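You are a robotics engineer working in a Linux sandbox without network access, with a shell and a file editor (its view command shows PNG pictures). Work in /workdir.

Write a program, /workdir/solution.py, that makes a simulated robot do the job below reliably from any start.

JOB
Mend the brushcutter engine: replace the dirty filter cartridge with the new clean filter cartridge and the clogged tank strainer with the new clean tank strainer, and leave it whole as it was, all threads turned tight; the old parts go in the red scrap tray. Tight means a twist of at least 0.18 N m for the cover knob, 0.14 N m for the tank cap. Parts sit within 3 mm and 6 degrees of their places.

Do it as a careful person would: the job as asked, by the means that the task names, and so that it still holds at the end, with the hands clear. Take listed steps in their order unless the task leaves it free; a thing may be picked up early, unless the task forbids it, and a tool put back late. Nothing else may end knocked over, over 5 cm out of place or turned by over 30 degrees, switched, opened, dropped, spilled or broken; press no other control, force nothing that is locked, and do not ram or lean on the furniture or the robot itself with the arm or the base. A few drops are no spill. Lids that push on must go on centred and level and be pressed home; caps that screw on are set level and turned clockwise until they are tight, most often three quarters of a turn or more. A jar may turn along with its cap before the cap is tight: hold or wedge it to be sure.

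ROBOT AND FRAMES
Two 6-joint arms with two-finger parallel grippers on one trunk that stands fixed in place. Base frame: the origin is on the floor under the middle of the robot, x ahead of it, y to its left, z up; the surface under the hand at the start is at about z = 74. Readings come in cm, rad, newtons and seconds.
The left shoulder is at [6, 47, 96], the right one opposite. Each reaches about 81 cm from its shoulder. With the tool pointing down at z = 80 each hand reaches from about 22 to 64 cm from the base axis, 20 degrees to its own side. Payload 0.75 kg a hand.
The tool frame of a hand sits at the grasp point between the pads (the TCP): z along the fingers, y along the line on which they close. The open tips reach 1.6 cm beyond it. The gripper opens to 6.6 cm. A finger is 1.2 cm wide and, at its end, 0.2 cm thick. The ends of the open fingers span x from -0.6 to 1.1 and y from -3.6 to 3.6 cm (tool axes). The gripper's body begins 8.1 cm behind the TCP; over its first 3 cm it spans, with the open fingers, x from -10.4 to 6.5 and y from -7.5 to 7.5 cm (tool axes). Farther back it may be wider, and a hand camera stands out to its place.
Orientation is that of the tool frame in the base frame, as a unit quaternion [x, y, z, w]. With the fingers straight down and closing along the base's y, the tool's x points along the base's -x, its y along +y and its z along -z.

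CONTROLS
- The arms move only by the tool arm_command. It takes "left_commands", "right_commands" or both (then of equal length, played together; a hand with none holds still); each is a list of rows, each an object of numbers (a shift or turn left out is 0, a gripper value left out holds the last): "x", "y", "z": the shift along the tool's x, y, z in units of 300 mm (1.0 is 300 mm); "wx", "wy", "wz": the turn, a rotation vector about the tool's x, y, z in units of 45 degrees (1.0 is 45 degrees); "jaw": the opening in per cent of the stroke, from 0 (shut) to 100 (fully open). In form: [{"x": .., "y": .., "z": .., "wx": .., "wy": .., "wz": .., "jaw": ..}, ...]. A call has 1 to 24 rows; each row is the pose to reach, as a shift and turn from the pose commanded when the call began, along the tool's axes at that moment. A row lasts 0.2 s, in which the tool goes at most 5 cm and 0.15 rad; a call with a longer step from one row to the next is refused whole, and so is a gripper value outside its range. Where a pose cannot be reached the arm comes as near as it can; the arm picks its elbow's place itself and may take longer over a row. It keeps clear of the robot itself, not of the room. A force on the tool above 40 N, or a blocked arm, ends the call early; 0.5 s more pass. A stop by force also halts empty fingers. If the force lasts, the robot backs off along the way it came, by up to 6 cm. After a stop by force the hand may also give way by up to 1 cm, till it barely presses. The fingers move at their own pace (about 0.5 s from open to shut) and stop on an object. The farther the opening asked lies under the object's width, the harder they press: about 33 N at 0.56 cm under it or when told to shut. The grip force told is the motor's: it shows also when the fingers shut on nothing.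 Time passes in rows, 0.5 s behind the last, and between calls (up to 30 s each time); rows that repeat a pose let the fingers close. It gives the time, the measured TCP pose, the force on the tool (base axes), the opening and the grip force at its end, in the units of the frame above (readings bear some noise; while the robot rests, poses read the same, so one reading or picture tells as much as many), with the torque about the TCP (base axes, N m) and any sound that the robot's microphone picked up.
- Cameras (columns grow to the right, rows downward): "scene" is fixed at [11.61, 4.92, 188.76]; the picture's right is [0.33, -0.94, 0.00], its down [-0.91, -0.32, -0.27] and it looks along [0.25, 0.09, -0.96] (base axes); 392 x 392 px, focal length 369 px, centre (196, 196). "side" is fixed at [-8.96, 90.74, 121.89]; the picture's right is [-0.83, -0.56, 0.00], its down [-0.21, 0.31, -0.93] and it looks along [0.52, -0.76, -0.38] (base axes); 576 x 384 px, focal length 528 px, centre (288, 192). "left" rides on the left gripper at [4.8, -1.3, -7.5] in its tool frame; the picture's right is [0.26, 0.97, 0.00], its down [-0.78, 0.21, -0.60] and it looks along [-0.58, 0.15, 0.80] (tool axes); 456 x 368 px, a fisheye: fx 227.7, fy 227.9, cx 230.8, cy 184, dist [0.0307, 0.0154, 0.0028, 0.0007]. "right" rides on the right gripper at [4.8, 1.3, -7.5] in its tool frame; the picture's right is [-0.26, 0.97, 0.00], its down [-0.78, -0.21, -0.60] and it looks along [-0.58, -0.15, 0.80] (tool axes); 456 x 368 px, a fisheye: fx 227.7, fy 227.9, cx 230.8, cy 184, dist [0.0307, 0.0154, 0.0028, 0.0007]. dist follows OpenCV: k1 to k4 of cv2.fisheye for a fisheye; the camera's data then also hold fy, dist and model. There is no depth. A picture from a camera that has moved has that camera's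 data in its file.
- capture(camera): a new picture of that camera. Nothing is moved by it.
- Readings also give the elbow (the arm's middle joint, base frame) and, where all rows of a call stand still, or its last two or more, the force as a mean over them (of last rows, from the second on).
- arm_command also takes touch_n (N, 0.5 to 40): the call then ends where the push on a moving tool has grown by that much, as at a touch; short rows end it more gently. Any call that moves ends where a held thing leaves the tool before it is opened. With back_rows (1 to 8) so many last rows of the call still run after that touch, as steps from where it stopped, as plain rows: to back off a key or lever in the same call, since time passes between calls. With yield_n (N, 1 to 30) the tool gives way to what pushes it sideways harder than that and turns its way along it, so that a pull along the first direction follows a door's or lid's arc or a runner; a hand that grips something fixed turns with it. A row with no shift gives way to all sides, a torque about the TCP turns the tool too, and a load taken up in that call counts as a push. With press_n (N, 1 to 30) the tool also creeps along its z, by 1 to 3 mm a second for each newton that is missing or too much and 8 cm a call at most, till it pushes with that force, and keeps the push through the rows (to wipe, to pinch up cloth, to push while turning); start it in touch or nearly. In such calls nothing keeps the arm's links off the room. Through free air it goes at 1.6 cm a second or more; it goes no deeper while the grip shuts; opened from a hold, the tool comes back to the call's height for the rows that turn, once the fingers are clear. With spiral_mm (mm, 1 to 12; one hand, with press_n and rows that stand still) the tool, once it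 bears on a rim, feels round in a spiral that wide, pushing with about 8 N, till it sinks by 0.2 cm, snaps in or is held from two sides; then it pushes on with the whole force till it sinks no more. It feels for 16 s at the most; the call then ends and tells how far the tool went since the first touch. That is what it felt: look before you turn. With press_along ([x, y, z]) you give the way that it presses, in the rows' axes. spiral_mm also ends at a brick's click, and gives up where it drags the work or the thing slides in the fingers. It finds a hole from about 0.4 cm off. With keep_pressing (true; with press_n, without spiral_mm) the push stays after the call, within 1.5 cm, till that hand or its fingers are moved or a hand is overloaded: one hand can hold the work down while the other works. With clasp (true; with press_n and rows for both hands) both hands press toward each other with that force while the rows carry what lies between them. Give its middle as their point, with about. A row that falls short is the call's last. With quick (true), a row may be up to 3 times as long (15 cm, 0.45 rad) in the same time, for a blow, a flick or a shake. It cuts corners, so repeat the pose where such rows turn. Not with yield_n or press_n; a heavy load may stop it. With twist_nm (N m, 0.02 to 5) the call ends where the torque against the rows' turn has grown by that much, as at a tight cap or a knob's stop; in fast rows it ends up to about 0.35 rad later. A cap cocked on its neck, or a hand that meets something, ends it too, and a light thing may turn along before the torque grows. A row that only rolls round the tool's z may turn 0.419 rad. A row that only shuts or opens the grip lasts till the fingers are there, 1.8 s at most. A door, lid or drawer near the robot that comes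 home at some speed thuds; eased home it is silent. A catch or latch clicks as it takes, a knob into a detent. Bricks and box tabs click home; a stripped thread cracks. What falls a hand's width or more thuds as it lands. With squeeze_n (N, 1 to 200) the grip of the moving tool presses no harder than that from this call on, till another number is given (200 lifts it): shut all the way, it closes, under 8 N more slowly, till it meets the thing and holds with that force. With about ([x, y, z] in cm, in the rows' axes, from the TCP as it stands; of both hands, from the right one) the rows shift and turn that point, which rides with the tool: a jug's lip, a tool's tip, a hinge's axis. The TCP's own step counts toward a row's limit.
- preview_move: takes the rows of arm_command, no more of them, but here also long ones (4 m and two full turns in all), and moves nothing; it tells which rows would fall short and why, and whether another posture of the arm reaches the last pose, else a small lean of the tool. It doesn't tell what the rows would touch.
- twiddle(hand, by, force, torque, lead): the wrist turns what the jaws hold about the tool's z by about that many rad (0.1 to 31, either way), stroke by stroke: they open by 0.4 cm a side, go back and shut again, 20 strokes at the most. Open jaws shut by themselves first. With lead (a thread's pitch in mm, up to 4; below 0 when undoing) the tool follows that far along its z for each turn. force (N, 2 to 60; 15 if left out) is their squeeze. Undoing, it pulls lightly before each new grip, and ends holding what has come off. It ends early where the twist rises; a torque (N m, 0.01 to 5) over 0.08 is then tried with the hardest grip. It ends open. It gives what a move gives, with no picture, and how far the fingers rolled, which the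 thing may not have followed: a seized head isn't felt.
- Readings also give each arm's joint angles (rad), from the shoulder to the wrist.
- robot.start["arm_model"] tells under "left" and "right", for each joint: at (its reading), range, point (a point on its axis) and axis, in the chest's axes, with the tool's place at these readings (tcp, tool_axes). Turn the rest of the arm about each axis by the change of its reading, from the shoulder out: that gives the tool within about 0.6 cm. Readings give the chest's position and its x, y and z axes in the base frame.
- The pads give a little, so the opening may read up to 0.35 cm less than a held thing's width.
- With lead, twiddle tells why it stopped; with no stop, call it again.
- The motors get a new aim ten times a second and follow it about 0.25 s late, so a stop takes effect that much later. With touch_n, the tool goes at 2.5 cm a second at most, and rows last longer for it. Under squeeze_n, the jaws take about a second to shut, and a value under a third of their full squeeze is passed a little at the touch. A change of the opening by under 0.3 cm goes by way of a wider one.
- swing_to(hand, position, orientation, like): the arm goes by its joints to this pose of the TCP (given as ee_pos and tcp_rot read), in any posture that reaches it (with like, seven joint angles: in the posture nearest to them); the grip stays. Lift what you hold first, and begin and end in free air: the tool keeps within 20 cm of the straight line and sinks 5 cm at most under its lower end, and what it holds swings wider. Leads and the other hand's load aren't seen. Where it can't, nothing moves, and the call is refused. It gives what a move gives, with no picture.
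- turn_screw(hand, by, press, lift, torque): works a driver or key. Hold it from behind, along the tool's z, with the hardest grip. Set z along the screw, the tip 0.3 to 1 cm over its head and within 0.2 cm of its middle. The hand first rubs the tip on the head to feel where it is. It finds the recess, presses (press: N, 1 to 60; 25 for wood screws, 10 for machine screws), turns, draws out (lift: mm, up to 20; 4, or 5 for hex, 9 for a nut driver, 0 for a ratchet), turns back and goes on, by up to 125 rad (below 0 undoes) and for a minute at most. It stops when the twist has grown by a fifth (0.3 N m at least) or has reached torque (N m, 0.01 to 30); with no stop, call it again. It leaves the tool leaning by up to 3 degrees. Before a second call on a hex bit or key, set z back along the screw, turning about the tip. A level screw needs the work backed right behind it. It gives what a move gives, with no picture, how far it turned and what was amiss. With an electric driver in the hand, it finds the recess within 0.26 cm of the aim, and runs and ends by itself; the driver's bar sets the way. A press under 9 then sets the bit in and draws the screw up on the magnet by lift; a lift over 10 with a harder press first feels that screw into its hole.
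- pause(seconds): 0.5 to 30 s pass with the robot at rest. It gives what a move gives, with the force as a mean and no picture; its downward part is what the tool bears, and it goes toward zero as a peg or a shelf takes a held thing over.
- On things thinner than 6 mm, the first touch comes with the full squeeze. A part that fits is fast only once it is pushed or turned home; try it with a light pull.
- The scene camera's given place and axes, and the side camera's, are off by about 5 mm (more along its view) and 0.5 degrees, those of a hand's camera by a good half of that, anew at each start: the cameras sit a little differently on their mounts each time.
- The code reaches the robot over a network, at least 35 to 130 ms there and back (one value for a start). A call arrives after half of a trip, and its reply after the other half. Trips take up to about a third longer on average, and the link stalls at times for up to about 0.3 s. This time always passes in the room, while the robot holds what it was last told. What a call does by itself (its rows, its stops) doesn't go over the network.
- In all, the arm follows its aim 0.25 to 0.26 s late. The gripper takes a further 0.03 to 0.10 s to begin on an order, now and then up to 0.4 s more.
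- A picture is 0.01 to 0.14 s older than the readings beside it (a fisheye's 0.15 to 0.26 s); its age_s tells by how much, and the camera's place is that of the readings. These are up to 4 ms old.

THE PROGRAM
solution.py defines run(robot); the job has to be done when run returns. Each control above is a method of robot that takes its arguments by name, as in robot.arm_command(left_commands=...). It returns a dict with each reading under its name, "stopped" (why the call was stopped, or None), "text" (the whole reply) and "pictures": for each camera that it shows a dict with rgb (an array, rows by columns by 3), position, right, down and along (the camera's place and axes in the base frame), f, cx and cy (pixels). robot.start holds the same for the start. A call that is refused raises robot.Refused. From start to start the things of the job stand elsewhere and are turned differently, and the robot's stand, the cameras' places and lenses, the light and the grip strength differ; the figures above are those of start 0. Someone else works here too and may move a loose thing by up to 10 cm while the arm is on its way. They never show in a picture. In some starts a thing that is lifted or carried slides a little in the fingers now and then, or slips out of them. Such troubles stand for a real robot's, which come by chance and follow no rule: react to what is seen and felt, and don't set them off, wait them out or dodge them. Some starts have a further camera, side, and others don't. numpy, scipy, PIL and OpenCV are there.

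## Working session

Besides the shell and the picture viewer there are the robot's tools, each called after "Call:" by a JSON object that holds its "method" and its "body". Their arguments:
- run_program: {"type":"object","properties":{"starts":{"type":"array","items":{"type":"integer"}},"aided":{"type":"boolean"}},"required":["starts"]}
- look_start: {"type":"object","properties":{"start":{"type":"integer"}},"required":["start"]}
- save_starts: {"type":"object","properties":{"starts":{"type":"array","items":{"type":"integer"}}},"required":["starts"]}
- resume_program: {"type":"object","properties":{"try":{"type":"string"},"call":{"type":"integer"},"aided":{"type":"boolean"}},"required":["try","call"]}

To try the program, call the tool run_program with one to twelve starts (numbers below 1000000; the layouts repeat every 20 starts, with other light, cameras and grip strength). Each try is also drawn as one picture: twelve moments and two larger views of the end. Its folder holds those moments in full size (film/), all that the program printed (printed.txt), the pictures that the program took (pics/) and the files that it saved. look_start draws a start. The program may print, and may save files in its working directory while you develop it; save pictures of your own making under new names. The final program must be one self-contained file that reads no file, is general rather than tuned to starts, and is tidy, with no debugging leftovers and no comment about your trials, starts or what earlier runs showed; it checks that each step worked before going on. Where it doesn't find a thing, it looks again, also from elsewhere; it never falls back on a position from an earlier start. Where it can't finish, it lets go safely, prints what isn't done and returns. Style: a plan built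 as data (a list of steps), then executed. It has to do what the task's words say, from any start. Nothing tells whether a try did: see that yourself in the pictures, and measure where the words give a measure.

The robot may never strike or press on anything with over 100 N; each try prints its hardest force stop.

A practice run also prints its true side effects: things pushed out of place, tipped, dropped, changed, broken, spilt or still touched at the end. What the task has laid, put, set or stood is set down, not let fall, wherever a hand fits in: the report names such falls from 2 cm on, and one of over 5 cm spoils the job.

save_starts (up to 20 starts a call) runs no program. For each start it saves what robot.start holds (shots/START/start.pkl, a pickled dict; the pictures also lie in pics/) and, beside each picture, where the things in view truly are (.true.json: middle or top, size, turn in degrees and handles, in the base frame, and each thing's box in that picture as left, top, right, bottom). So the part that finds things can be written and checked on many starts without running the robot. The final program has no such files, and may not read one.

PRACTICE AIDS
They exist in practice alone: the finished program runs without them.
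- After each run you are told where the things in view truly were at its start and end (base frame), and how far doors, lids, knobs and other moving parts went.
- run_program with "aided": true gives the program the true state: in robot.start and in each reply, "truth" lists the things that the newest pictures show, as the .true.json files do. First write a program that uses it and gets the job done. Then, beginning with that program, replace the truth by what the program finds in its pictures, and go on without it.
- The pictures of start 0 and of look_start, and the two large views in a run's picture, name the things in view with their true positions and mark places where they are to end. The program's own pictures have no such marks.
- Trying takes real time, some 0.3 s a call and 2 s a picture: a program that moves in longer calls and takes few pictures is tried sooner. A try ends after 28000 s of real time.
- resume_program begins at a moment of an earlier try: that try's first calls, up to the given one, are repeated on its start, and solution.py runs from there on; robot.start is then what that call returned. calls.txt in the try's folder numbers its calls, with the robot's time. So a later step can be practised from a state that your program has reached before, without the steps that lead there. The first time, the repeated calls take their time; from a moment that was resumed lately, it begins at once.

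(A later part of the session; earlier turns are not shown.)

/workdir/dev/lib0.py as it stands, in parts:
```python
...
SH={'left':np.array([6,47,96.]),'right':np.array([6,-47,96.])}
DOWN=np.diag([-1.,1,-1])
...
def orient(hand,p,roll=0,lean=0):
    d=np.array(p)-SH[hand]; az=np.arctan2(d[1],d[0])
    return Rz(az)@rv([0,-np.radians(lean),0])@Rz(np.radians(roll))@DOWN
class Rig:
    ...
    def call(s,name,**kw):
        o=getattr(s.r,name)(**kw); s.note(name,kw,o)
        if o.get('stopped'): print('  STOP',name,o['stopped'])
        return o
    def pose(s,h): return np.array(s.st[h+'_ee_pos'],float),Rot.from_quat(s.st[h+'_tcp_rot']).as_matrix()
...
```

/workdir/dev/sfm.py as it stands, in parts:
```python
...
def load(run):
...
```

View /workdir/tmp/a.png

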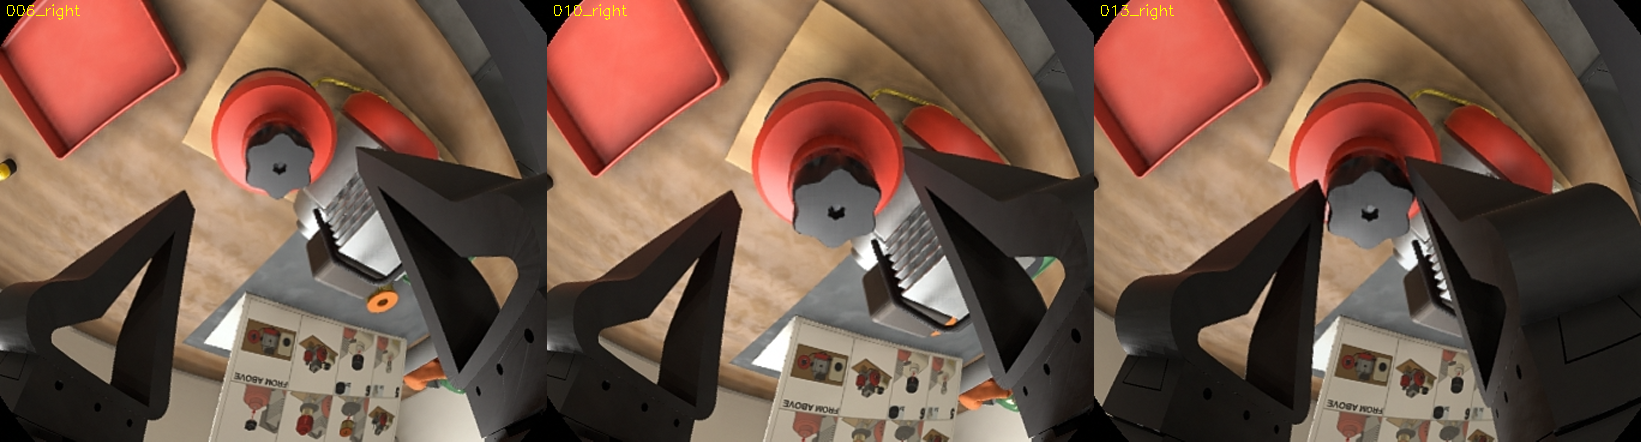

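```bash
cd /workdir; cat > dev/kin0.py <<'E'
import numpy as np
from scipy.spatial.transform import Rotation as Rot
J6=[0,1,3,4,5,6]
class Chain:
    def __init__(s,m,chest=(0,0,96)):
        s.at=np.array(m['at'])[J6]; s.pt=np.array(m['point'])[J6]+chest; a=np.array(m['axis'])[J6]; s.ax=a/np.linalg.norm(a,axis=1)[:,None]
        s.tcp=np.array(m['tcp'])+chest; u,_,v=np.linalg.svd(np.array(m['tool_axes']).T); s.R=u@v
    def fk(s,q):
        T=Rot.from_rotvec(s.ax*(q-s.at)[:,None]).as_matrix(); R=np.eye(3); t=np.zeros(3); P=[];A=[]
        for i in range(6):
            P.append(R@s.pt[i]+t); A.append(R@s.ax[i]); t=t+R@(s.pt[i]-T[i]@s.pt[i]); R=R@T[i]
        p=R@s.tcp+t; P=np.array(P);A=np.array(A); s.P=P; s.A=A
        return p,R@s.R,np.vstack([np.cross(A,p-P).T,A.T])
    def ik(s,p,R,q):
        q=np.array(q,float)
        for _ in range(20):
            p0,R0,J=s.fk(q); e=np.r_[p-p0,Rot.from_matrix(R@R0.T).as_rotvec()]
            if abs(e).max()<1e-5: break
            d=np.linalg.solve(J,e); q+=d/max(1,abs(d).max()/0.3)
        return q
E
cat > tmp/t.py <<'E'
import sys,pickle; sys.path.insert(0,'dev')
from kin0 import *
np.set_printoptions(precision=2,suppress=True,linewidth=170)
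for run,h in(('runs/002_start0','left'),('runs/003_start2','right')):
    L=pickle.load(open(run+'/log.pkl','rb')); s=L[0][2]; C=Chain(s['arm_model'][h])
    q=np.array(s[h+'_joint angles'])[J6]; pc,Rc,_=C.fk(C.at); k=0
    for n,kw,o in L[1:]:
        if h+'_commands' not in kw: continue
        r=kw[h+'_commands'][-1]; pc=pc+Rc@np.array([r.get(a,0) for a in 'xyz'])*30; Rc=Rc@Rot.from_rotvec(np.array([r.get('w'+a,0) for a in 'xyz'])*np.pi/4).as_matrix()
        q0=q; qr=np.array(o[h+'_joint angles'])[J6]; p,R,_=C.fk(qr); q=qr; k+=1
        if k<16 or 36<k<46 or 54<k<66: print(k,'fk',p-o[h+'_ee_pos'],'moved',np.degrees(q-q0).round(1),'cmd-meas',np.degrees(C.ik(pc,Rc,q)-q))
E
python3 tmp/t.py
```

```text
1 fk [-0.05 -0.01  0.01] moved [ -4.2  12.8  11.9   0.1 -25.8 -48.8] cmd-meas [ 0.06  0.32  0.32 -0.19 -0.13 -0.2 ]
2 fk [ 0.03 -0.   -0.  ] moved [ 0.   0.2  0.4 -0.3 -0.4 -0.1] cmd-meas [ 0.21  0.39  0.22 -0.1   0.12 -0.23]
3 fk [ 0.    0.02 -0.02] moved [ 0.1  0.4  0.   0.   0.3 -0.1] cmd-meas [ 0.25  0.09  0.1  -0.05 -0.1  -0.1 ]
4 fk [ 0.02 -0.01 -0.  ] moved [ 0.2  0.   0.   0.  -0.3 -0.1] cmd-meas [ 0.01 -0.22  0.02  0.1   0.08  0.05]
5 fk [-0.01  0.02 -0.02] moved [  0.    4.5   7.8   0.1 -12.9   0.2] cmd-meas [-0.19 -0.12  1.21  0.12 -0.88 -0.09]
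6 fk [0.07 0.01 0.03] moved [-0.2  0.   1.6  0.  -1.4  0. ] cmd-meas [-0.19 -0.04  0.87  0.15 -0.49 -0.2 ]
7 fk [-0.01  0.03 -0.01] moved [-0.1  0.   0.1  0.   0.   0. ] cmd-meas [-0.2   0.07  0.25  0.2   0.01 -0.27]
8 fk [-0.01  0.03 -0.02] moved [0.  0.  0.  0.  0.3 0. ] cmd-meas [-0.13  0.11 -0.17  0.2   0.11 -0.28]
9 fk [-0.01 -0.05  0.02] moved [-0.1  0.  -0.1  0.4  0.1 -0.4] cmd-meas [-0.02  0.11 -0.05 -0.21 -0.01  0.13]
10 fk [0.05 0.02 0.01] moved [-0.1  0.   0.   0.   0.   0. ] cmd-meas [ 0.1   0.11 -0.05 -0.21 -0.01  0.13]
11 fk [0.03 0.03 0.  ] moved [0. 0. 0. 0. 0. 0.] cmd-meas [ 0.1   0.11 -0.05 -0.21 -0.01  0.13]
12 fk [-0.02  0.    0.  ] moved [ 0.2  0.   0.  -0.4  0.   0.4] cmd-meas [ 0.09  0.12 -0.35 -0.12 -0.1   0.01]
13 fk [0.04 0.01 0.01] moved [ 0.   0.1 -0.5  0.   0.1 89.8] cmd-meas [ 0.18  0.06 -0.2  -0.05 -0.21  0.2 ]
14 fk [0.02 0.02 0.  ] moved [0. 0. 0. 0. 0. 0.] cmd-meas [ 0.23  0.07 -0.16 -0.05 -0.25  0.33]
15 fk [-0.    0.03 -0.01] moved [0.1 0.  0.  0.  0.  0.1] cmd-meas [ 0.23  0.04 -0.06 -0.05 -0.33  0.35]
37 fk [ 0.01  0.03 -0.04] moved [ 0.   0.   0.6  0.  -0.1  0. ] cmd-meas [-0.06 -0.65  0.47  0.09 -0.19  0.18]
38 fk [ 0.02  0.01 -0.  ] moved [ 0.   0.   0.5  0.1 -0.2  0. ] cmd-meas [-0.06 -0.99  0.47 -0.02 -0.13  0.18]
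39 fk [-0.04 -0.    0.  ] moved [-0.1 -0.1  0.1  0.   0.   0. ] cmd-meas [-0.23 -0.88  0.36 -0.02 -0.13 -0.1 ]
40 fk [-0.04 -0.    0.01] moved [-0.4  0.   0.   0.   0.  -0.4] cmd-meas [-0.1  -0.87  0.35 -0.02 -0.13  0.02]
41 fk [ 0.01  0.   -0.01] moved [-0.2  0.   0.   0.  -0.1 -0.2] cmd-meas [-0.16 -0.87  0.35 -0.02 -0.07 -0.09]
42 fk [-0.03 -0.06 -0.  ] moved [-0.2  0.   0.1  0.   0.  -0.3] cmd-meas [-0.26 -0.87  0.29 -0.02 -0.07 -0.03]
43 fk [ 0.02 -0.02 -0.  ] moved [-0.1  0.   0.   0.   0.   0. ] cmd-meas [ 0.13 -0.87  0.29 -0.02 -0.07  0.25]
44 fk [-0.02 -0.03  0.02] moved [ 0.4 -0.1  0.   0.   0.   0.3] cmd-meas [ 0.01 -0.82  0.3  -0.02 -0.08  0.19]
45 fk [-0.07 -0.03 -0.02] moved [0.2 0.  0.1 0.  0.  0.2] cmd-meas [ 0.06 -0.82  0.18 -0.02 -0.08  0.3 ]
55 fk [ 0.    0.02 -0.03] moved [-0.1  0.   0.   0.  -0.1 -0.1] cmd-meas [-0.12 -0.54  0.13 -0.02 -0.07  0.  ]
56 fk [-0.01  0.   -0.02] moved [ 0.   0.   0.   0.  -0.3  0. ] cmd-meas [-0.12 -0.37  0.3  -0.02 -0.12  0.  ]
57 fk [ 0.01  0.   -0.02] moved [ 0.   0.   0.   0.  -0.4  0. ] cmd-meas [-0.12 -0.2   0.47 -0.02 -0.06  0.  ]
58 fk [ 0.03 -0.01 -0.  ] moved [ 0.   0.   0.2  0.  -0.4  0. ] cmd-meas [-0.12 -0.03  0.46 -0.02  0.    0.  ]
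59 fk [-0.04  0.06 -0.05] moved [0.  0.  0.1 0.  0.1 0. ] cmd-meas [-0.12 -0.2   0.18 -0.02  0.23  0.  ]
60 fk [-0.01  0.02 -0.05] moved [0.  0.  0.  0.  0.3 0. ] cmd-meas [-0.12 -0.37  0.01 -0.02  0.28  0.  ]
61 fk [ 0.   -0.01 -0.08] moved [0.  0.  0.  0.  0.3 0. ] cmd-meas [-0.12 -0.54 -0.16 -0.02  0.33  0.  ]
62 fk [-0.03  0.02 -0.08] moved [0.  0.  0.  0.  0.3 0. ] cmd-meas [-0.12 -0.7  -0.33 -0.02  0.33  0.01]
63 fk [-0.01 -0.01  0.04] moved [ 0.  -0.1 -0.1  0.   0.4  0. ] cmd-meas [-0.12 -0.75 -0.4  -0.02  0.26  0.01]
64 fk [-0.02  0.01 -0.01] moved [0.  0.  0.  0.  0.3 0. ] cmd-meas [-0.12 -0.91 -0.58 -0.03  0.32  0.01]
65 fk [-0.02  0.01  0.  ] moved [ 0.  -0.2 -0.1  0.   0.4  0. ] cmd-meas [-0.12 -0.9  -0.64 -0.03  0.26  0.01]
1 fk [-0.03  0.02 -0.02] moved [-57.7 -43.3  60.1   0.9 -17.4 -61.8] cmd-meas [ 0.29 -0.29 -0.19 -0.93  0.07  0.42]
2 fk [ 0.04 -0.04 -0.01] moved [ 24.2  47.6 -52.4  -1.3   4.5   0.4] cmd-meas [ 0.31  0.26 -0.76 -0.66  0.69  0.08]
3 fk [ 0.03 -0.   -0.01] moved [  0.    4.2  14.4   0.3 -19.   -0.4] cmd-meas [ 0.16  0.33  0.28 -0.62  0.07  0.47]
4 fk [ 0.01 -0.04 -0.04] moved [  0.   -2.8 -13.7   0.1  19.1 -59.3] cmd-meas [ 0.35 -1.04 -1.18 -0.62  0.62  0.07]
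5 fk [ 0.02 -0.03  0.05] moved [ 25.4 -14.8  19.7  -0.7  -7.5  59.4] cmd-meas [ 0.23 -1.08  0.54 -0.47 -0.15  0.63]
6 fk [0.07 0.   0.02] moved [ -0.1  -0.5   1.5   0.2  -0.6 -88.9] cmd-meas [ 0.   -0.83  0.19  0.05 -0.11 -0.16]
7 fk [0.04 0.01 0.07] moved [-0.3 -0.1  0.1  0.6 -0.2 88.8] cmd-meas [ 0.08 -0.36 -0.37 -0.13  0.09  0.16]
8 fk [0.02 0.01 0.02] moved [ 0.   0.  -0.4 -0.1  0.2 90.6] cmd-meas [ 0.14  0.03 -0.5  -0.07  0.07 -0.01]
9 fk [-0.01  0.01  0.04] moved [ 11.6  18.9 -30.8  -0.1  11.4 -89.9] cmd-meas [ 0.06  0.52 -0.41  0.05  0.28 -0.31]
10 fk [ 0.01 -0.   -0.03] moved [-19.3   2.9  -1.6   0.3 -22.6  -0.6] cmd-meas [ 0.25 -0.36  0.83 -0.16 -1.   -0.03]
11 fk [ 0.01  0.   -0.04] moved [ 0.   2.6  1.1  0.  -1.4  0. ] cmd-meas [ 0.31 -0.23  1.31 -0.38 -0.77  0.23]
12 fk [-0.01  0.02  0.02] moved [  0.3  -9.3  24.6  -0.7 -28.6   0.7] cmd-meas [ 0.13 -1.35  0.45 -0.21 -0.4   0.06]
13 fk [-0.01 -0.03  0.03] moved [ -0.4   3.6 -22.9   0.8  28.2 -60.3] cmd-meas [ 0.37  0.41 -0.29 -0.52 -0.25 -0.15]
14 fk [ 0.02 -0.02  0.04] moved [  0.4   1.7  -1.   -0.5  -0.1 119.3] cmd-meas [ 0.12  0.69 -0.45 -0.35  0.34  0.32]
15 fk [-0.04  0.01  0.08] moved [  0.    0.6  -0.3   0.1   0.8 -59. ] cmd-meas [-0.12  0.29 -0.1  -0.25 -0.15 -0.14]
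```

```bash
cd /workdir; cat > dev/e4.py <<'E'
def main(g):
    H=('left','right'); C={h:Chain(g.st['arm_model'][h]) for h in H}; cmd={h:(g.pose(h)[0],DOWN if abs(g.st[h+'_tcp_rot'][1])>0.999 else g.pose(h)[1]) for h in H}
    qm=lambda h:np.array(g.st[h+'_joint angles'])[J6]
    def send(P,**kw):
        a={}
        for h,ps in P.items():
            p0,R0=cmd[h]; a[h+'_commands']=[dict(zip(['x','y','z','wx','wy','wz'],map(float,np.r_[R0.T@(p-p0)/30,Rot.from_matrix(R0.T@R).as_rotvec()/(np.pi/4)]))) for p,R in ps]; cmd[h]=ps[-1]
        return g.call('arm_command',**a,**kw)
    def u(h): return np.degrees(C[h].ik(*cmd[h],qm(h))-qm(h))
    def jmove(Q,n,hold=0,**kw):
        P={}
        for h in H:
            q0=C[h].ik(*cmd[h],qm(h)); P[h]=[C[h].fk(q0+(Q[h]-q0)*min(1,k/n))[:2] for k in range(1,n+1+hold)]
        return send(P,**kw)
    print(g.st['right_tcp_rot'],u('left'),u('right'))
    for r,z in((30,100),(45,100),(55,102)):
        Q={}
        for h in H:
            p=SH[h]+[r*np.cos(0.65),-r*np.sin(0.65),z-96] if h=='left' else SH[h]+[r,0,z-96]
            Q[h]=C[h].ik(p,orient(h,p),qm(h))
        jmove(Q,20); print(r,'big',u('left'),u('right'))
        for k in range(2): g.call('pause',seconds=0.5); print('  pause',u('left'),u('right'))
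        for d,n,hold in((2,2,0),(2.3,1,0),(2.6,1,0),(0,2,0),(-0.3,1,0),(-0.6,1,0),(2,2,4),(-2,10,0),(2,10,0)):
            jmove({h:Q[h]+np.radians(d) for h in H},n,hold); print('  ',d,n,hold,u('left'),u('right'))
E
cat dev/lib0.py dev/kin0.py dev/e4.py > solution.py
```

```text
(no output)
```

Call:
{"method": "run_program", "body": {"starts": [0,4]}}

```text
start 0: the program ran to its end; ended at 56 s after 36 calls; force stops 0; side effects: none; picture: runs/005_start0/film.png
truly, at the start (base frame, cm): brushcutter engine middle [37.3, 7.6, 83.1], turned -86.0 degrees; clean filter cartridge middle [50.4, 30.7, 75.7], turned -38.0 degrees; clean tank strainer middle [25.0, 42.4, 76.1], turned 33.0 degrees; filter cover middle [38.1, -2.4, 86.5], turned -86.0 degrees; cover knob middle [38.1, -2.4, 90.5], turned -86.0 degrees; tank cap middle [35.0, 18.0, 84.1], turned -86.0 degrees; engine scrap top [44.4, -21.7, 74.4], turned -117.0 degrees; red scrap tray middle [44.4, -21.7, 75.5], turned -117.0 degrees; service parts tray middle [37.5, 34.0, 74.6], turned -90.0 degrees
truly, at the end (base frame, cm): brushcutter engine middle [37.3, 7.6, 83.1], turned -86.0 degrees; clean filter cartridge middle [50.4, 30.7, 75.7], turned -38.0 degrees; clean tank strainer middle [25.0, 42.4, 76.1], turned 33.0 degrees; filter cover middle [38.1, -2.4, 86.5], turned -86.0 degrees; cover knob middle [38.1, -2.4, 90.5], turned -86.0 degrees; tank cap middle [35.0, 18.0, 84.1], turned -86.0 degrees; engine scrap top [44.4, -21.7, 74.4], turned -117.0 degrees; fuel primer middle [63.5, -27.8, 75.5], turned -8.0 degrees; service parts tray middle [37.5, 34.0, 74.6], turned -90.0 degrees; engine service leaflet middle [70.0, 34.3, 87.3], turned -84.0 degrees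; red scrap tray middle [44.4, -21.7, 75.5], turned -117.0 degrees
  0.11]
   -0.3 1 0 [-0.06 -0.92 -0.18 -0.29 -1.27 -0.05] [-0.14 -0.84  0.45 -0.3  -1.34  0.16]
   -0.6 1 0 [-0.36 -0.82 -0.36 -0.08 -0.77 -0.35] [-0.04 -1.03  0.44 -0.6  -1.47  0.31]
   2 2 4 [ 0.18 -0.16  0.92  0.   -0.64  0.19] [ 0.21 -0.15  1.55 -0.12 -1.28  0.34]
   -2 10 0 [-0.33 -0.96 -0.16 -0.1  -1.14 -0.03] [-0.13 -1.11  0.41 -0.63 -1.38  0.46]
   2 10 0 [ 0.18  0.24  0.63  0.23 -0.75  0.36] [ 0.09  0.37  0.92 -0.01 -0.76  0.45]
45 big [-0.05  0.   -0.19 -0.28 -0.71  0.13] [-0.13 -0.27  0.66 -0.4  -1.34  0.35]
  pause [-0.05 -0.11 -0.13 -0.16 -0.71  0.13] [-0.13 -0.49  0.89 -0.4  -1.46  0.35]
  pause [-0.05 -0.11 -0.13 -0.16 -0.71  0.13] [-0.13 -0.49  1.   -0.4  -1.46  0.35]
   2 2 0 [ 0.23  0.4   0.21 -0.11 -0.32  0.58] [ 0.21 -0.27  1.45 -0.12 -1.12  0.46]
   2.3 1 0 [ 0.24  0.41  0.16  0.19 -0.36  0.66] [ 0.28  0.03  0.55 -0.11 -0.82  0.53]
   2.6 1 0 [ 0.14  0.31  0.29  0.2  -0.35  0.04] [ 0.3   0.21  0.85  0.02 -0.92  0.43]
   0 2 0 [-0.05 -1.49 -0.53 -0.11 -0.83  0.07] [-0.13 -1.58  0.2  -0.29 -1.23 -0.05]
   -0.3 1 0 [-0.07 -1.73 -0.09 -0.18 -0.95 -0.05] [-0.2  -1.71  0.36 -0.42 -1.24  0.33]
   -0.6 1 0 [-0.25 -1.51 -0.21 -0.19 -0.74 -0.24] [-0.21 -1.9   0.8  -0.43 -1.54  0.26]
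   2 2 4 [-0.06  0.11  0.49  0.29 -0.54  0.07] [-0.13 -0.27  1.4  -0.01 -1.06  0.17]
   -2 10 0 [-0.05 -2.11  0.51 -0.27 -1.45 -0.04] [-0.01 -1.98  0.66 -0.63 -1.57  0.47]
   2 10 0 [ 0.06  0.17  0.21  0.23 -0.32 -0.05] [ 0.21 -0.21  1.4  -0.12 -1.12  0.46]
55 big [-0.34 -0.83  0.54 -0.4  -1.41 -0.16] [-0.3  -2.97  2.89 -0.8  -2.77 -0.17]
  pause [-0.34 -0.83  1.06 -0.4  -1.41 -0.16] [-0.3  -3.08  2.83 -0.57 -2.48 -0.05]
  pause [-0.23 -0.83  0.94 -0.4  -1.41 -0.16] [-0.3  -2.97  2.83 -0.52 -2.48 -0.05]
   2 2 0 [-0.17 -1.81  2.66  0.   -2.28  0.18] [-0.3   1.44 -2.1  -0.29  0.49 -0.06]
   2.3 1 0 [ 0.07 -0.7  -0.43  0.13 -0.43  0.25] [-0.23  1.63 -5.01 -0.11  1.31 -0.16]
   2.6 1 0 [-0.03 -1.03  1.48  0.03 -1.39 -0.13] [-0.22  1.41 -4.76 -0.21  1.21  0.14]
   0 2 0 [-0.17 -0.71 -2.91 -0.17  0.49 -0.16] [-0.3  -0.16 -1.12 -0.52 -0.88 -0.57]
   -0.3 1 0 [-0.24 -0.67 -2.21 -0.47  0.46 -0.07] [-0.48 -0.57 -0.39 -0.59 -1.   -0.52]
   -0.6 1 0 [-0.25 -0.81 -2.2  -0.21  0.37 -0.16] [-0.44 -0.59 -1.2  -0.77 -0.56 -0.37]
   2 2 4 [-0.23  0.08 -1.64  0.23  0.01  0.18] [-0.3   1.1  -2.61 -0.01  0.09  0.06]
   -2 10 0 [-0.28 -2.31  1.06 -0.1  -1.69 -0.04] [-0.29 -0.1  -2.6  -0.63  0.39 -0.28]
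   2 10 0 [-0.06 -0.72  0.94 -0.11 -1.02  0.07] [-0.01  0.52 -2.39 -0.29  0.21  0.23]

start 4: the program ran to its end; ended at 58 s after 36 calls; force stops 0; side effects: none; picture: runs/005_start4/film.png
truly, at the start (base frame, cm): brushcutter engine middle [47.0, 11.0, 83.1], turned -101.0 degrees; clean filter cartridge middle [29.9, 33.3, 75.7], turned 11.0 degrees; clean tank strainer middle [30.9, 42.5, 76.1], turned -117.0 degrees; filter cover middle [45.1, 1.2, 86.5], turned -101.0 degrees; cover knob middle [45.1, 1.2, 90.5], turned -101.0 degrees; tank cap middle [47.5, 21.6, 84.1], turned -101.0 degrees; engine scrap top [47.6, -20.6, 74.4], turned -84.0 degrees
truly, at the end (base frame, cm): brushcutter engine middle [47.0, 11.0, 83.1], turned -101.0 degrees; clean filter cartridge middle [29.9, 33.3, 75.7], turned 11.0 degrees; clean tank strainer middle [30.9, 42.5, 76.1], turned -117.0 degrees; filter cover middle [45.1, 1.2, 86.5], turned -101.0 degrees; cover knob middle [45.1, 1.2, 90.5], turned -101.0 degrees; tank cap middle [47.5, 21.6, 84.1], turned -101.0 degrees; engine scrap top [47.6, -20.6, 74.4], turned -84.0 degrees; fuel primer middle [68.5, -22.8, 75.5], turned -8.0 degrees; red scrap tray middle [47.6, -20.6, 75.5], turned -84.0 degrees; service parts tray middle [45.0, 40.6, 74.6], turned -83.0 degrees; engine service leaflet middle [74.6, 39.2, 87.3], turned -87.0 degrees
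  0.12]
   -0.3 1 0 [-0.06 -0.92 -0.17 -0.01 -1.05  0.24] [ 0.1  -1.55  0.93 -0.47 -2.26  0.22]
   -0.6 1 0 [ 0.04 -0.77 -0.24 -0.2  -1.06  0.34] [-0.2  -1.57  0.97 -0.43 -2.28 -0.08]
   2 2 4 [ 0.18  0.23  0.76  0.4  -0.64  0.48] [ 0.28 -0.17  1.45 -0.01 -1.74  0.34]
   -2 10 0 [-0.04 -0.85 -0.15  0.01 -1.26  0.15] [ 0.   -1.54  0.78 -0.4  -2.19  0.07]
   2 10 0 [ 0.06  0.57  0.64  0.4  -0.64 -0.04] [ 0.1  -0.34  1.34  0.11 -1.45  0.06]
45 big [-0.05 -0.   -0.17 -0.17 -0.66  0.14] [ 0.11 -1.09  1.2  -0.4  -1.93 -0.16]
  pause [-0.05 -0.   -0.12 -0.17 -0.66  0.14] [ 0.11 -1.09  1.2  -0.29 -1.93 -0.16]
  pause [-0.05 -0.   -0.12 -0.17 -0.66  0.14] [ 0.11 -1.09  1.31 -0.29 -1.93 -0.16]
   2 2 0 [ 0.18  0.11  1.02  0.23 -0.72  0.36] [ 0.22 -0.52  1.19  0.11 -1.25 -0.06]
   2.3 1 0 [-0.04  0.29  0.58  0.41 -0.54  0.09] [ 0.29 -0.5   1.21  0.01 -1.23  0.07]
   2.6 1 0 [ 0.03  0.07  0.82  0.31 -0.75  0.39] [ 0.48 -0.61  1.28 -0.21 -1.28  0.26]
   0 2 0 [-0.22 -1.61  0.23 -0.11 -1.46 -0.15] [ 0.17 -2.4   0.68 -0.52 -1.87  0.06]
   -0.3 1 0 [-0.35 -1.62  0.21  0.1  -1.36 -0.22] [ 0.1  -2.19  1.01 -0.42 -1.65 -0.06]
   -0.6 1 0 [-0.25 -1.52  0.09 -0.2  -1.03 -0.23] [-0.09 -2.49  1.11 -0.32 -1.95 -0.25]
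   2 2 4 [-0.17  0.28  0.39  0.28 -0.67  0.08] [ 0.28 -0.92  1.59 -0.12 -1.36  0.23]
   -2 10 0 [-0.04 -1.72  0.29 -0.39 -1.17  0.09] [ 0.   -2.63  1.49 -0.4  -2.38 -0.16]
   2 10 0 [ 0.06  0.11  0.8   0.51 -0.72  0.25] [ 0.28 -0.63  1.71 -0.12 -1.53  0.17]
55 big [-0.34 -0.81  1.04 -0.4  -1.69 -0.03] [-0.11 -0.97  0.72 -0.69 -1.92 -0.57]
  pause [-0.34 -0.81  1.04 -0.4  -1.69 -0.03] [-0.11 -1.2   1.01 -0.57 -2.09 -0.57]
  pause [-0.34 -0.81  1.15 -0.4  -1.69 -0.03] [-0.11 -1.2   1.12 -0.57 -2.09 -0.57]
   2 2 0 [-0.46  1.56 -4.57  0.26  1.24  0.14] [-0.29 -0.69 -0.48 -0.41 -1.12 -0.17]
   2.3 1 0 [-0.27  2.16 -5.44  0.27  1.73  0.1 ] [ 0.01 -1.99  2.51 -0.62 -2.88 -0.56]
   2.6 1 0 [-0.14  2.75 -5.74  0.18  2.04  0.01] [ 0.02 -2.61  0.8  -0.49 -1.78 -0.37]
   0 2 0 [-0.16 -0.7  -2.23 -0.29 -0.09 -0.32] [ 0.   -0.91 -2.2  -0.57 -0.71 -0.62]
   -0.3 1 0 [-0.46 -1.18  1.22 -0.12 -1.89 -0.43] [-0.3  -0.58 -0.89 -0.42 -1.3  -0.64]
   -0.6 1 0 [-0.36 -1.32 -0.88 -0.41 -0.78 -0.3 ] [-0.31 -1.11  0.12 -0.43 -1.6  -0.54]
   2 2 4 [-0.34  1.56 -6.06 -0.03  2.04  0.03] [-0.12 -2.    2.72 -0.41 -3.01 -0.34]
   -2 10 0 [-0.45 -1.36  2.46 -0.03 -2.5  -0.35] [-0.28 -1.51  1.35 -0.41 -2.5  -0.61]
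   2 10 0 [-0.23  1.56 -3.94  0.09  0.89 -0.09] [-0.01 -1.6   2.32 -0.29 -2.49 -0.17]
```

```bash
cd /workdir; cat runs/005_start0/printed.txt; head -26 runs/005_start4/printed.txt
```

```text
[-0.002, 1.0, -0.007, -0.004] [ 0.01 -0.54  0.66 -0.07 -0.92  0.2 ] [-0.01 -0.75  1.18  0.15 -1.29  0.24]
30 big [-0.16 -1.02  0.75 -0.11 -1.03 -0.15] [-0.19 -1.    1.15 -0.12 -1.16  0.06]
  pause [-0.05 -0.96  0.64 -0.11 -1.03 -0.04] [-0.19 -1.    1.04 -0.12 -1.04  0.06]
  pause [-0.05 -0.96  0.64 -0.11 -1.03 -0.04] [-0.19 -1.    1.04 -0.12 -1.04  0.06]
   2 2 0 [-0.05  0.24  0.63  0.23 -0.46  0.07] [-0.02 -0.15  1.43  0.22 -0.93  0.34]
   2.3 1 0 [ 0.07  0.25  0.53  0.3  -0.45  0.14] [ 0.28  0.15  1.22 -0.11 -0.98  0.46]
   2.6 1 0 [ 0.26 -0.02  0.83  0.09 -0.72  0.39] [ 0.18  0.16  1.34  0.08 -1.13  0.25]
   0 2 0 [-0.05 -0.96 -0.05 -0.28 -1.38  0.14] [-0.13 -1.    0.41 -0.17 -1.56  0.11]
   -0.3 1 0 [-0.06 -0.92 -0.18 -0.29 -1.27 -0.05] [-0.14 -0.84  0.45 -0.3  -1.34  0.16]
   -0.6 1 0 [-0.36 -0.82 -0.36 -0.08 -0.77 -0.35] [-0.04 -1.03  0.44 -0.6  -1.47  0.31]
   2 2 4 [ 0.18 -0.16  0.92  0.   -0.64  0.19] [ 0.21 -0.15  1.55 -0.12 -1.28  0.34]
   -2 10 0 [-0.33 -0.96 -0.16 -0.1  -1.14 -0.03] [-0.13 -1.11  0.41 -0.63 -1.38  0.46]
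   2 10 0 [ 0.18  0.24  0.63  0.23 -0.75  0.36] [ 0.09  0.37  0.92 -0.01 -0.76  0.45]
45 big [-0.05  0.   -0.19 -0.28 -0.71  0.13] [-0.13 -0.27  0.66 -0.4  -1.34  0.35]
  pause [-0.05 -0.11 -0.13 -0.16 -0.71  0.13] [-0.13 -0.49  0.89 -0.4  -1.46  0.35]
  pause [-0.05 -0.11 -0.13 -0.16 -0.71  0.13] [-0.13 -0.49  1.   -0.4  -1.46  0.35]
   2 2 0 [ 0.23  0.4   0.21 -0.11 -0.32  0.58] [ 0.21 -0.27  1.45 -0.12 -1.12  0.46]
   2.3 1 0 [ 0.24  0.41  0.16  0.19 -0.36  0.66] [ 0.28  0.03  0.55 -0.11 -0.82  0.53]
   2.6 1 0 [ 0.14  0.31  0.29  0.2  -0.35  0.04] [ 0.3   0.21  0.85  0.02 -0.92  0.43]
   0 2 0 [-0.05 -1.49 -0.53 -0.11 -0.83  0.07] [-0.13 -1.58  0.2  -0.29 -1.23 -0.05]
   -0.3 1 0 [-0.07 -1.73 -0.09 -0.18 -0.95 -0.05] [-0.2  -1.71  0.36 -0.42 -1.24  0.33]
   -0.6 1 0 [-0.25 -1.51 -0.21 -0.19 -0.74 -0.24] [-0.21 -1.9   0.8  -0.43 -1.54  0.26]
   2 2 4 [-0.06  0.11  0.49  0.29 -0.54  0.07] [-0.13 -0.27  1.4  -0.01 -1.06  0.17]
   -2 10 0 [-0.05 -2.11  0.51 -0.27 -1.45 -0.04] [-0.01 -1.98  0.66 -0.63 -1.57  0.47]
   2 10 0 [ 0.06  0.17  0.21  0.23 -0.32 -0.05] [ 0.21 -0.21  1.4  -0.12 -1.12  0.46]
55 big [-0.34 -0.83  0.54 -0.4  -1.41 -0.16] [-0.3  -2.97  2.89 -0.8  -2.77 -0.17]
  pause [-0.34 -0.83  1.06 -0.4  -1.41 -0.16] [-0.3  -3.08  2.83 -0.57 -2.48 -0.05]
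  pause [-0.23 -0.83  0.94 -0.4  -1.41 -0.16] [-0.3  -2.97  2.83 -0.52 -2.48 -0.05]
   2 2 0 [-0.17 -1.81  2.66  0.   -2.28  0.18] [-0.3   1.44 -2.1  -0.29  0.49 -0.06]
   2.3 1 0 [ 0.07 -0.7  -0.43  0.13 -0.43  0.25] [-0.23  1.63 -5.01 -0.11  1.31 -0.16]
   2.6 1 0 [-0.03 -1.03  1.48  0.03 -1.39 -0.13] [-0.22  1.41 -4.76 -0.21  1.21  0.14]
   0 2 0 [-0.17 -0.71 -2.91 -0.17  0.49 -0.16] [-0.3  -0.16 -1.12 -0.52 -0.88 -0.57]
   -0.3 1 0 [-0.24 -0.67 -2.21 -0.47  0.46 -0.07] [-0.48 -0.57 -0.39 -0.59 -1.   -0.52]
   -0.6 1 0 [-0.25 -0.81 -2.2  -0.21  0.37 -0.16] [-0.44 -0.59 -1.2  -0.77 -0.56 -0.37]
   2 2 4 [-0.23  0.08 -1.64  0.23  0.01  0.18] [-0.3   1.1  -2.61 -0.01  0.09  0.06]
   -2 10 0 [-0.28 -2.31  1.06 -0.1  -1.69 -0.04] [-0.29 -0.1  -2.6  -0.63  0.39 -0.28]
   2 10 0 [-0.06 -0.72  0.94 -0.11 -1.02  0.07] [-0.01  0.52 -2.39 -0.29  0.21  0.23]
[0.001, 1.0, 0.006, -0.013] [-0.03 -0.58  0.71  0.15 -0.93  0.11] [-0.13 -1.04  1.33  0.15 -1.82 -0.24]
30 big [-0.33 -0.74  0.82  0.12 -1.03 -0.32] [ 0.51 -1.66  1.63 -0.   -2.19  0.46]
  pause [-0.33 -0.62  0.76  0.12 -1.03 -0.32] [ 0.51 -1.54  1.63 -0.   -2.19  0.46]
  pause [-0.33 -0.62  0.76  0.12 -1.03 -0.32] [ 0.51 -1.54  1.63 -0.   -2.19  0.46]
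   2 2 0 [ 0.06  0.34  0.76  0.28 -0.64  0.36] [ 0.39 -0.23  1.45  0.11 -1.68  0.17]
   2.3 1 0 [ 0.08  0.36  0.77  0.53 -0.57 -0.14] [ 0.4  -0.27  1.35 -0.22 -1.55  0.36]
   2.6 1 0 [ 0.03  0.37  0.84  0.48 -0.73 -0.01] [ 0.42 -0.43  1.48  0.02 -1.77  0.26]
   0 2 0 [ 0.24 -0.62 -0.56 -0.17 -0.98  0.14] [ 0.11 -1.37  0.54 -0.52 -2.08  0.12]
   -0.3 1 0 [-0.06 -0.92 -0.17 -0.01 -1.05  0.24] [ 0.1  -1.55  0.93 -0.47 -2.26  0.22]
   -0.6 1 0 [ 0.04 -0.77 -0.24 -0.2  -1.06  0.34] [-0.2  -1.57  0.97 -0.43 -2.28 -0.08]
   2 2 4 [ 0.18  0.23  0.76  0.4  -0.64  0.48] [ 0.28 -0.17  1.45 -0.01 -1.74  0.34]
   -2 10 0 [-0.04 -0.85 -0.15  0.01 -1.26  0.15] [ 0.   -1.54  0.78 -0.4  -2.19  0.07]
   2 10 0 [ 0.06  0.57  0.64  0.4  -0.64 -0.04] [ 0.1  -0.34  1.34  0.11 -1.45  0.06]
45 big [-0.05 -0.   -0.17 -0.17 -0.66  0.14] [ 0.11 -1.09  1.2  -0.4  -1.93 -0.16]
  pause [-0.05 -0.   -0.12 -0.17 -0.66  0.14] [ 0.11 -1.09  1.2  -0.29 -1.93 -0.16]
  pause [-0.05 -0.   -0.12 -0.17 -0.66  0.14] [ 0.11 -1.09  1.31 -0.29 -1.93 -0.16]
   2 2 0 [ 0.18  0.11  1.02  0.23 -0.72  0.36] [ 0.22 -0.52  1.19  0.11 -1.25 -0.06]
   2.3 1 0 [-0.04  0.29  0.58  0.41 -0.54  0.09] [ 0.29 -0.5   1.21  0.01 -1.23  0.07]
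   2.6 1 0 [ 0.03  0.07  0.82  0.31 -0.75  0.39] [ 0.48 -0.61  1.28 -0.21 -1.28  0.26]
   0 2 0 [-0.22 -1.61  0.23 -0.11 -1.46 -0.15] [ 0.17 -2.4   0.68 -0.52 -1.87  0.06]
   -0.3 1 0 [-0.35 -1.62  0.21  0.1  -1.36 -0.22] [ 0.1  -2.19  1.01 -0.42 -1.65 -0.06]
   -0.6 1 0 [-0.25 -1.52  0.09 -0.2  -1.03 -0.23] [-0.09 -2.49  1.11 -0.32 -1.95 -0.25]
   2 2 4 [-0.17  0.28  0.39  0.28 -0.67  0.08] [ 0.28 -0.92  1.59 -0.12 -1.36  0.23]
   -2 10 0 [-0.04 -1.72  0.29 -0.39 -1.17  0.09] [ 0.   -2.63  1.49 -0.4  -2.38 -0.16]
   2 10 0 [ 0.06  0.11  0.8   0.51 -0.72  0.25] [ 0.28 -0.63  1.71 -0.12 -1.53  0.17]
55 big [-0.34 -0.81  1.04 -0.4  -1.69 -0.03] [-0.11 -0.97  0.72 -0.69 -1.92 -0.57]
```

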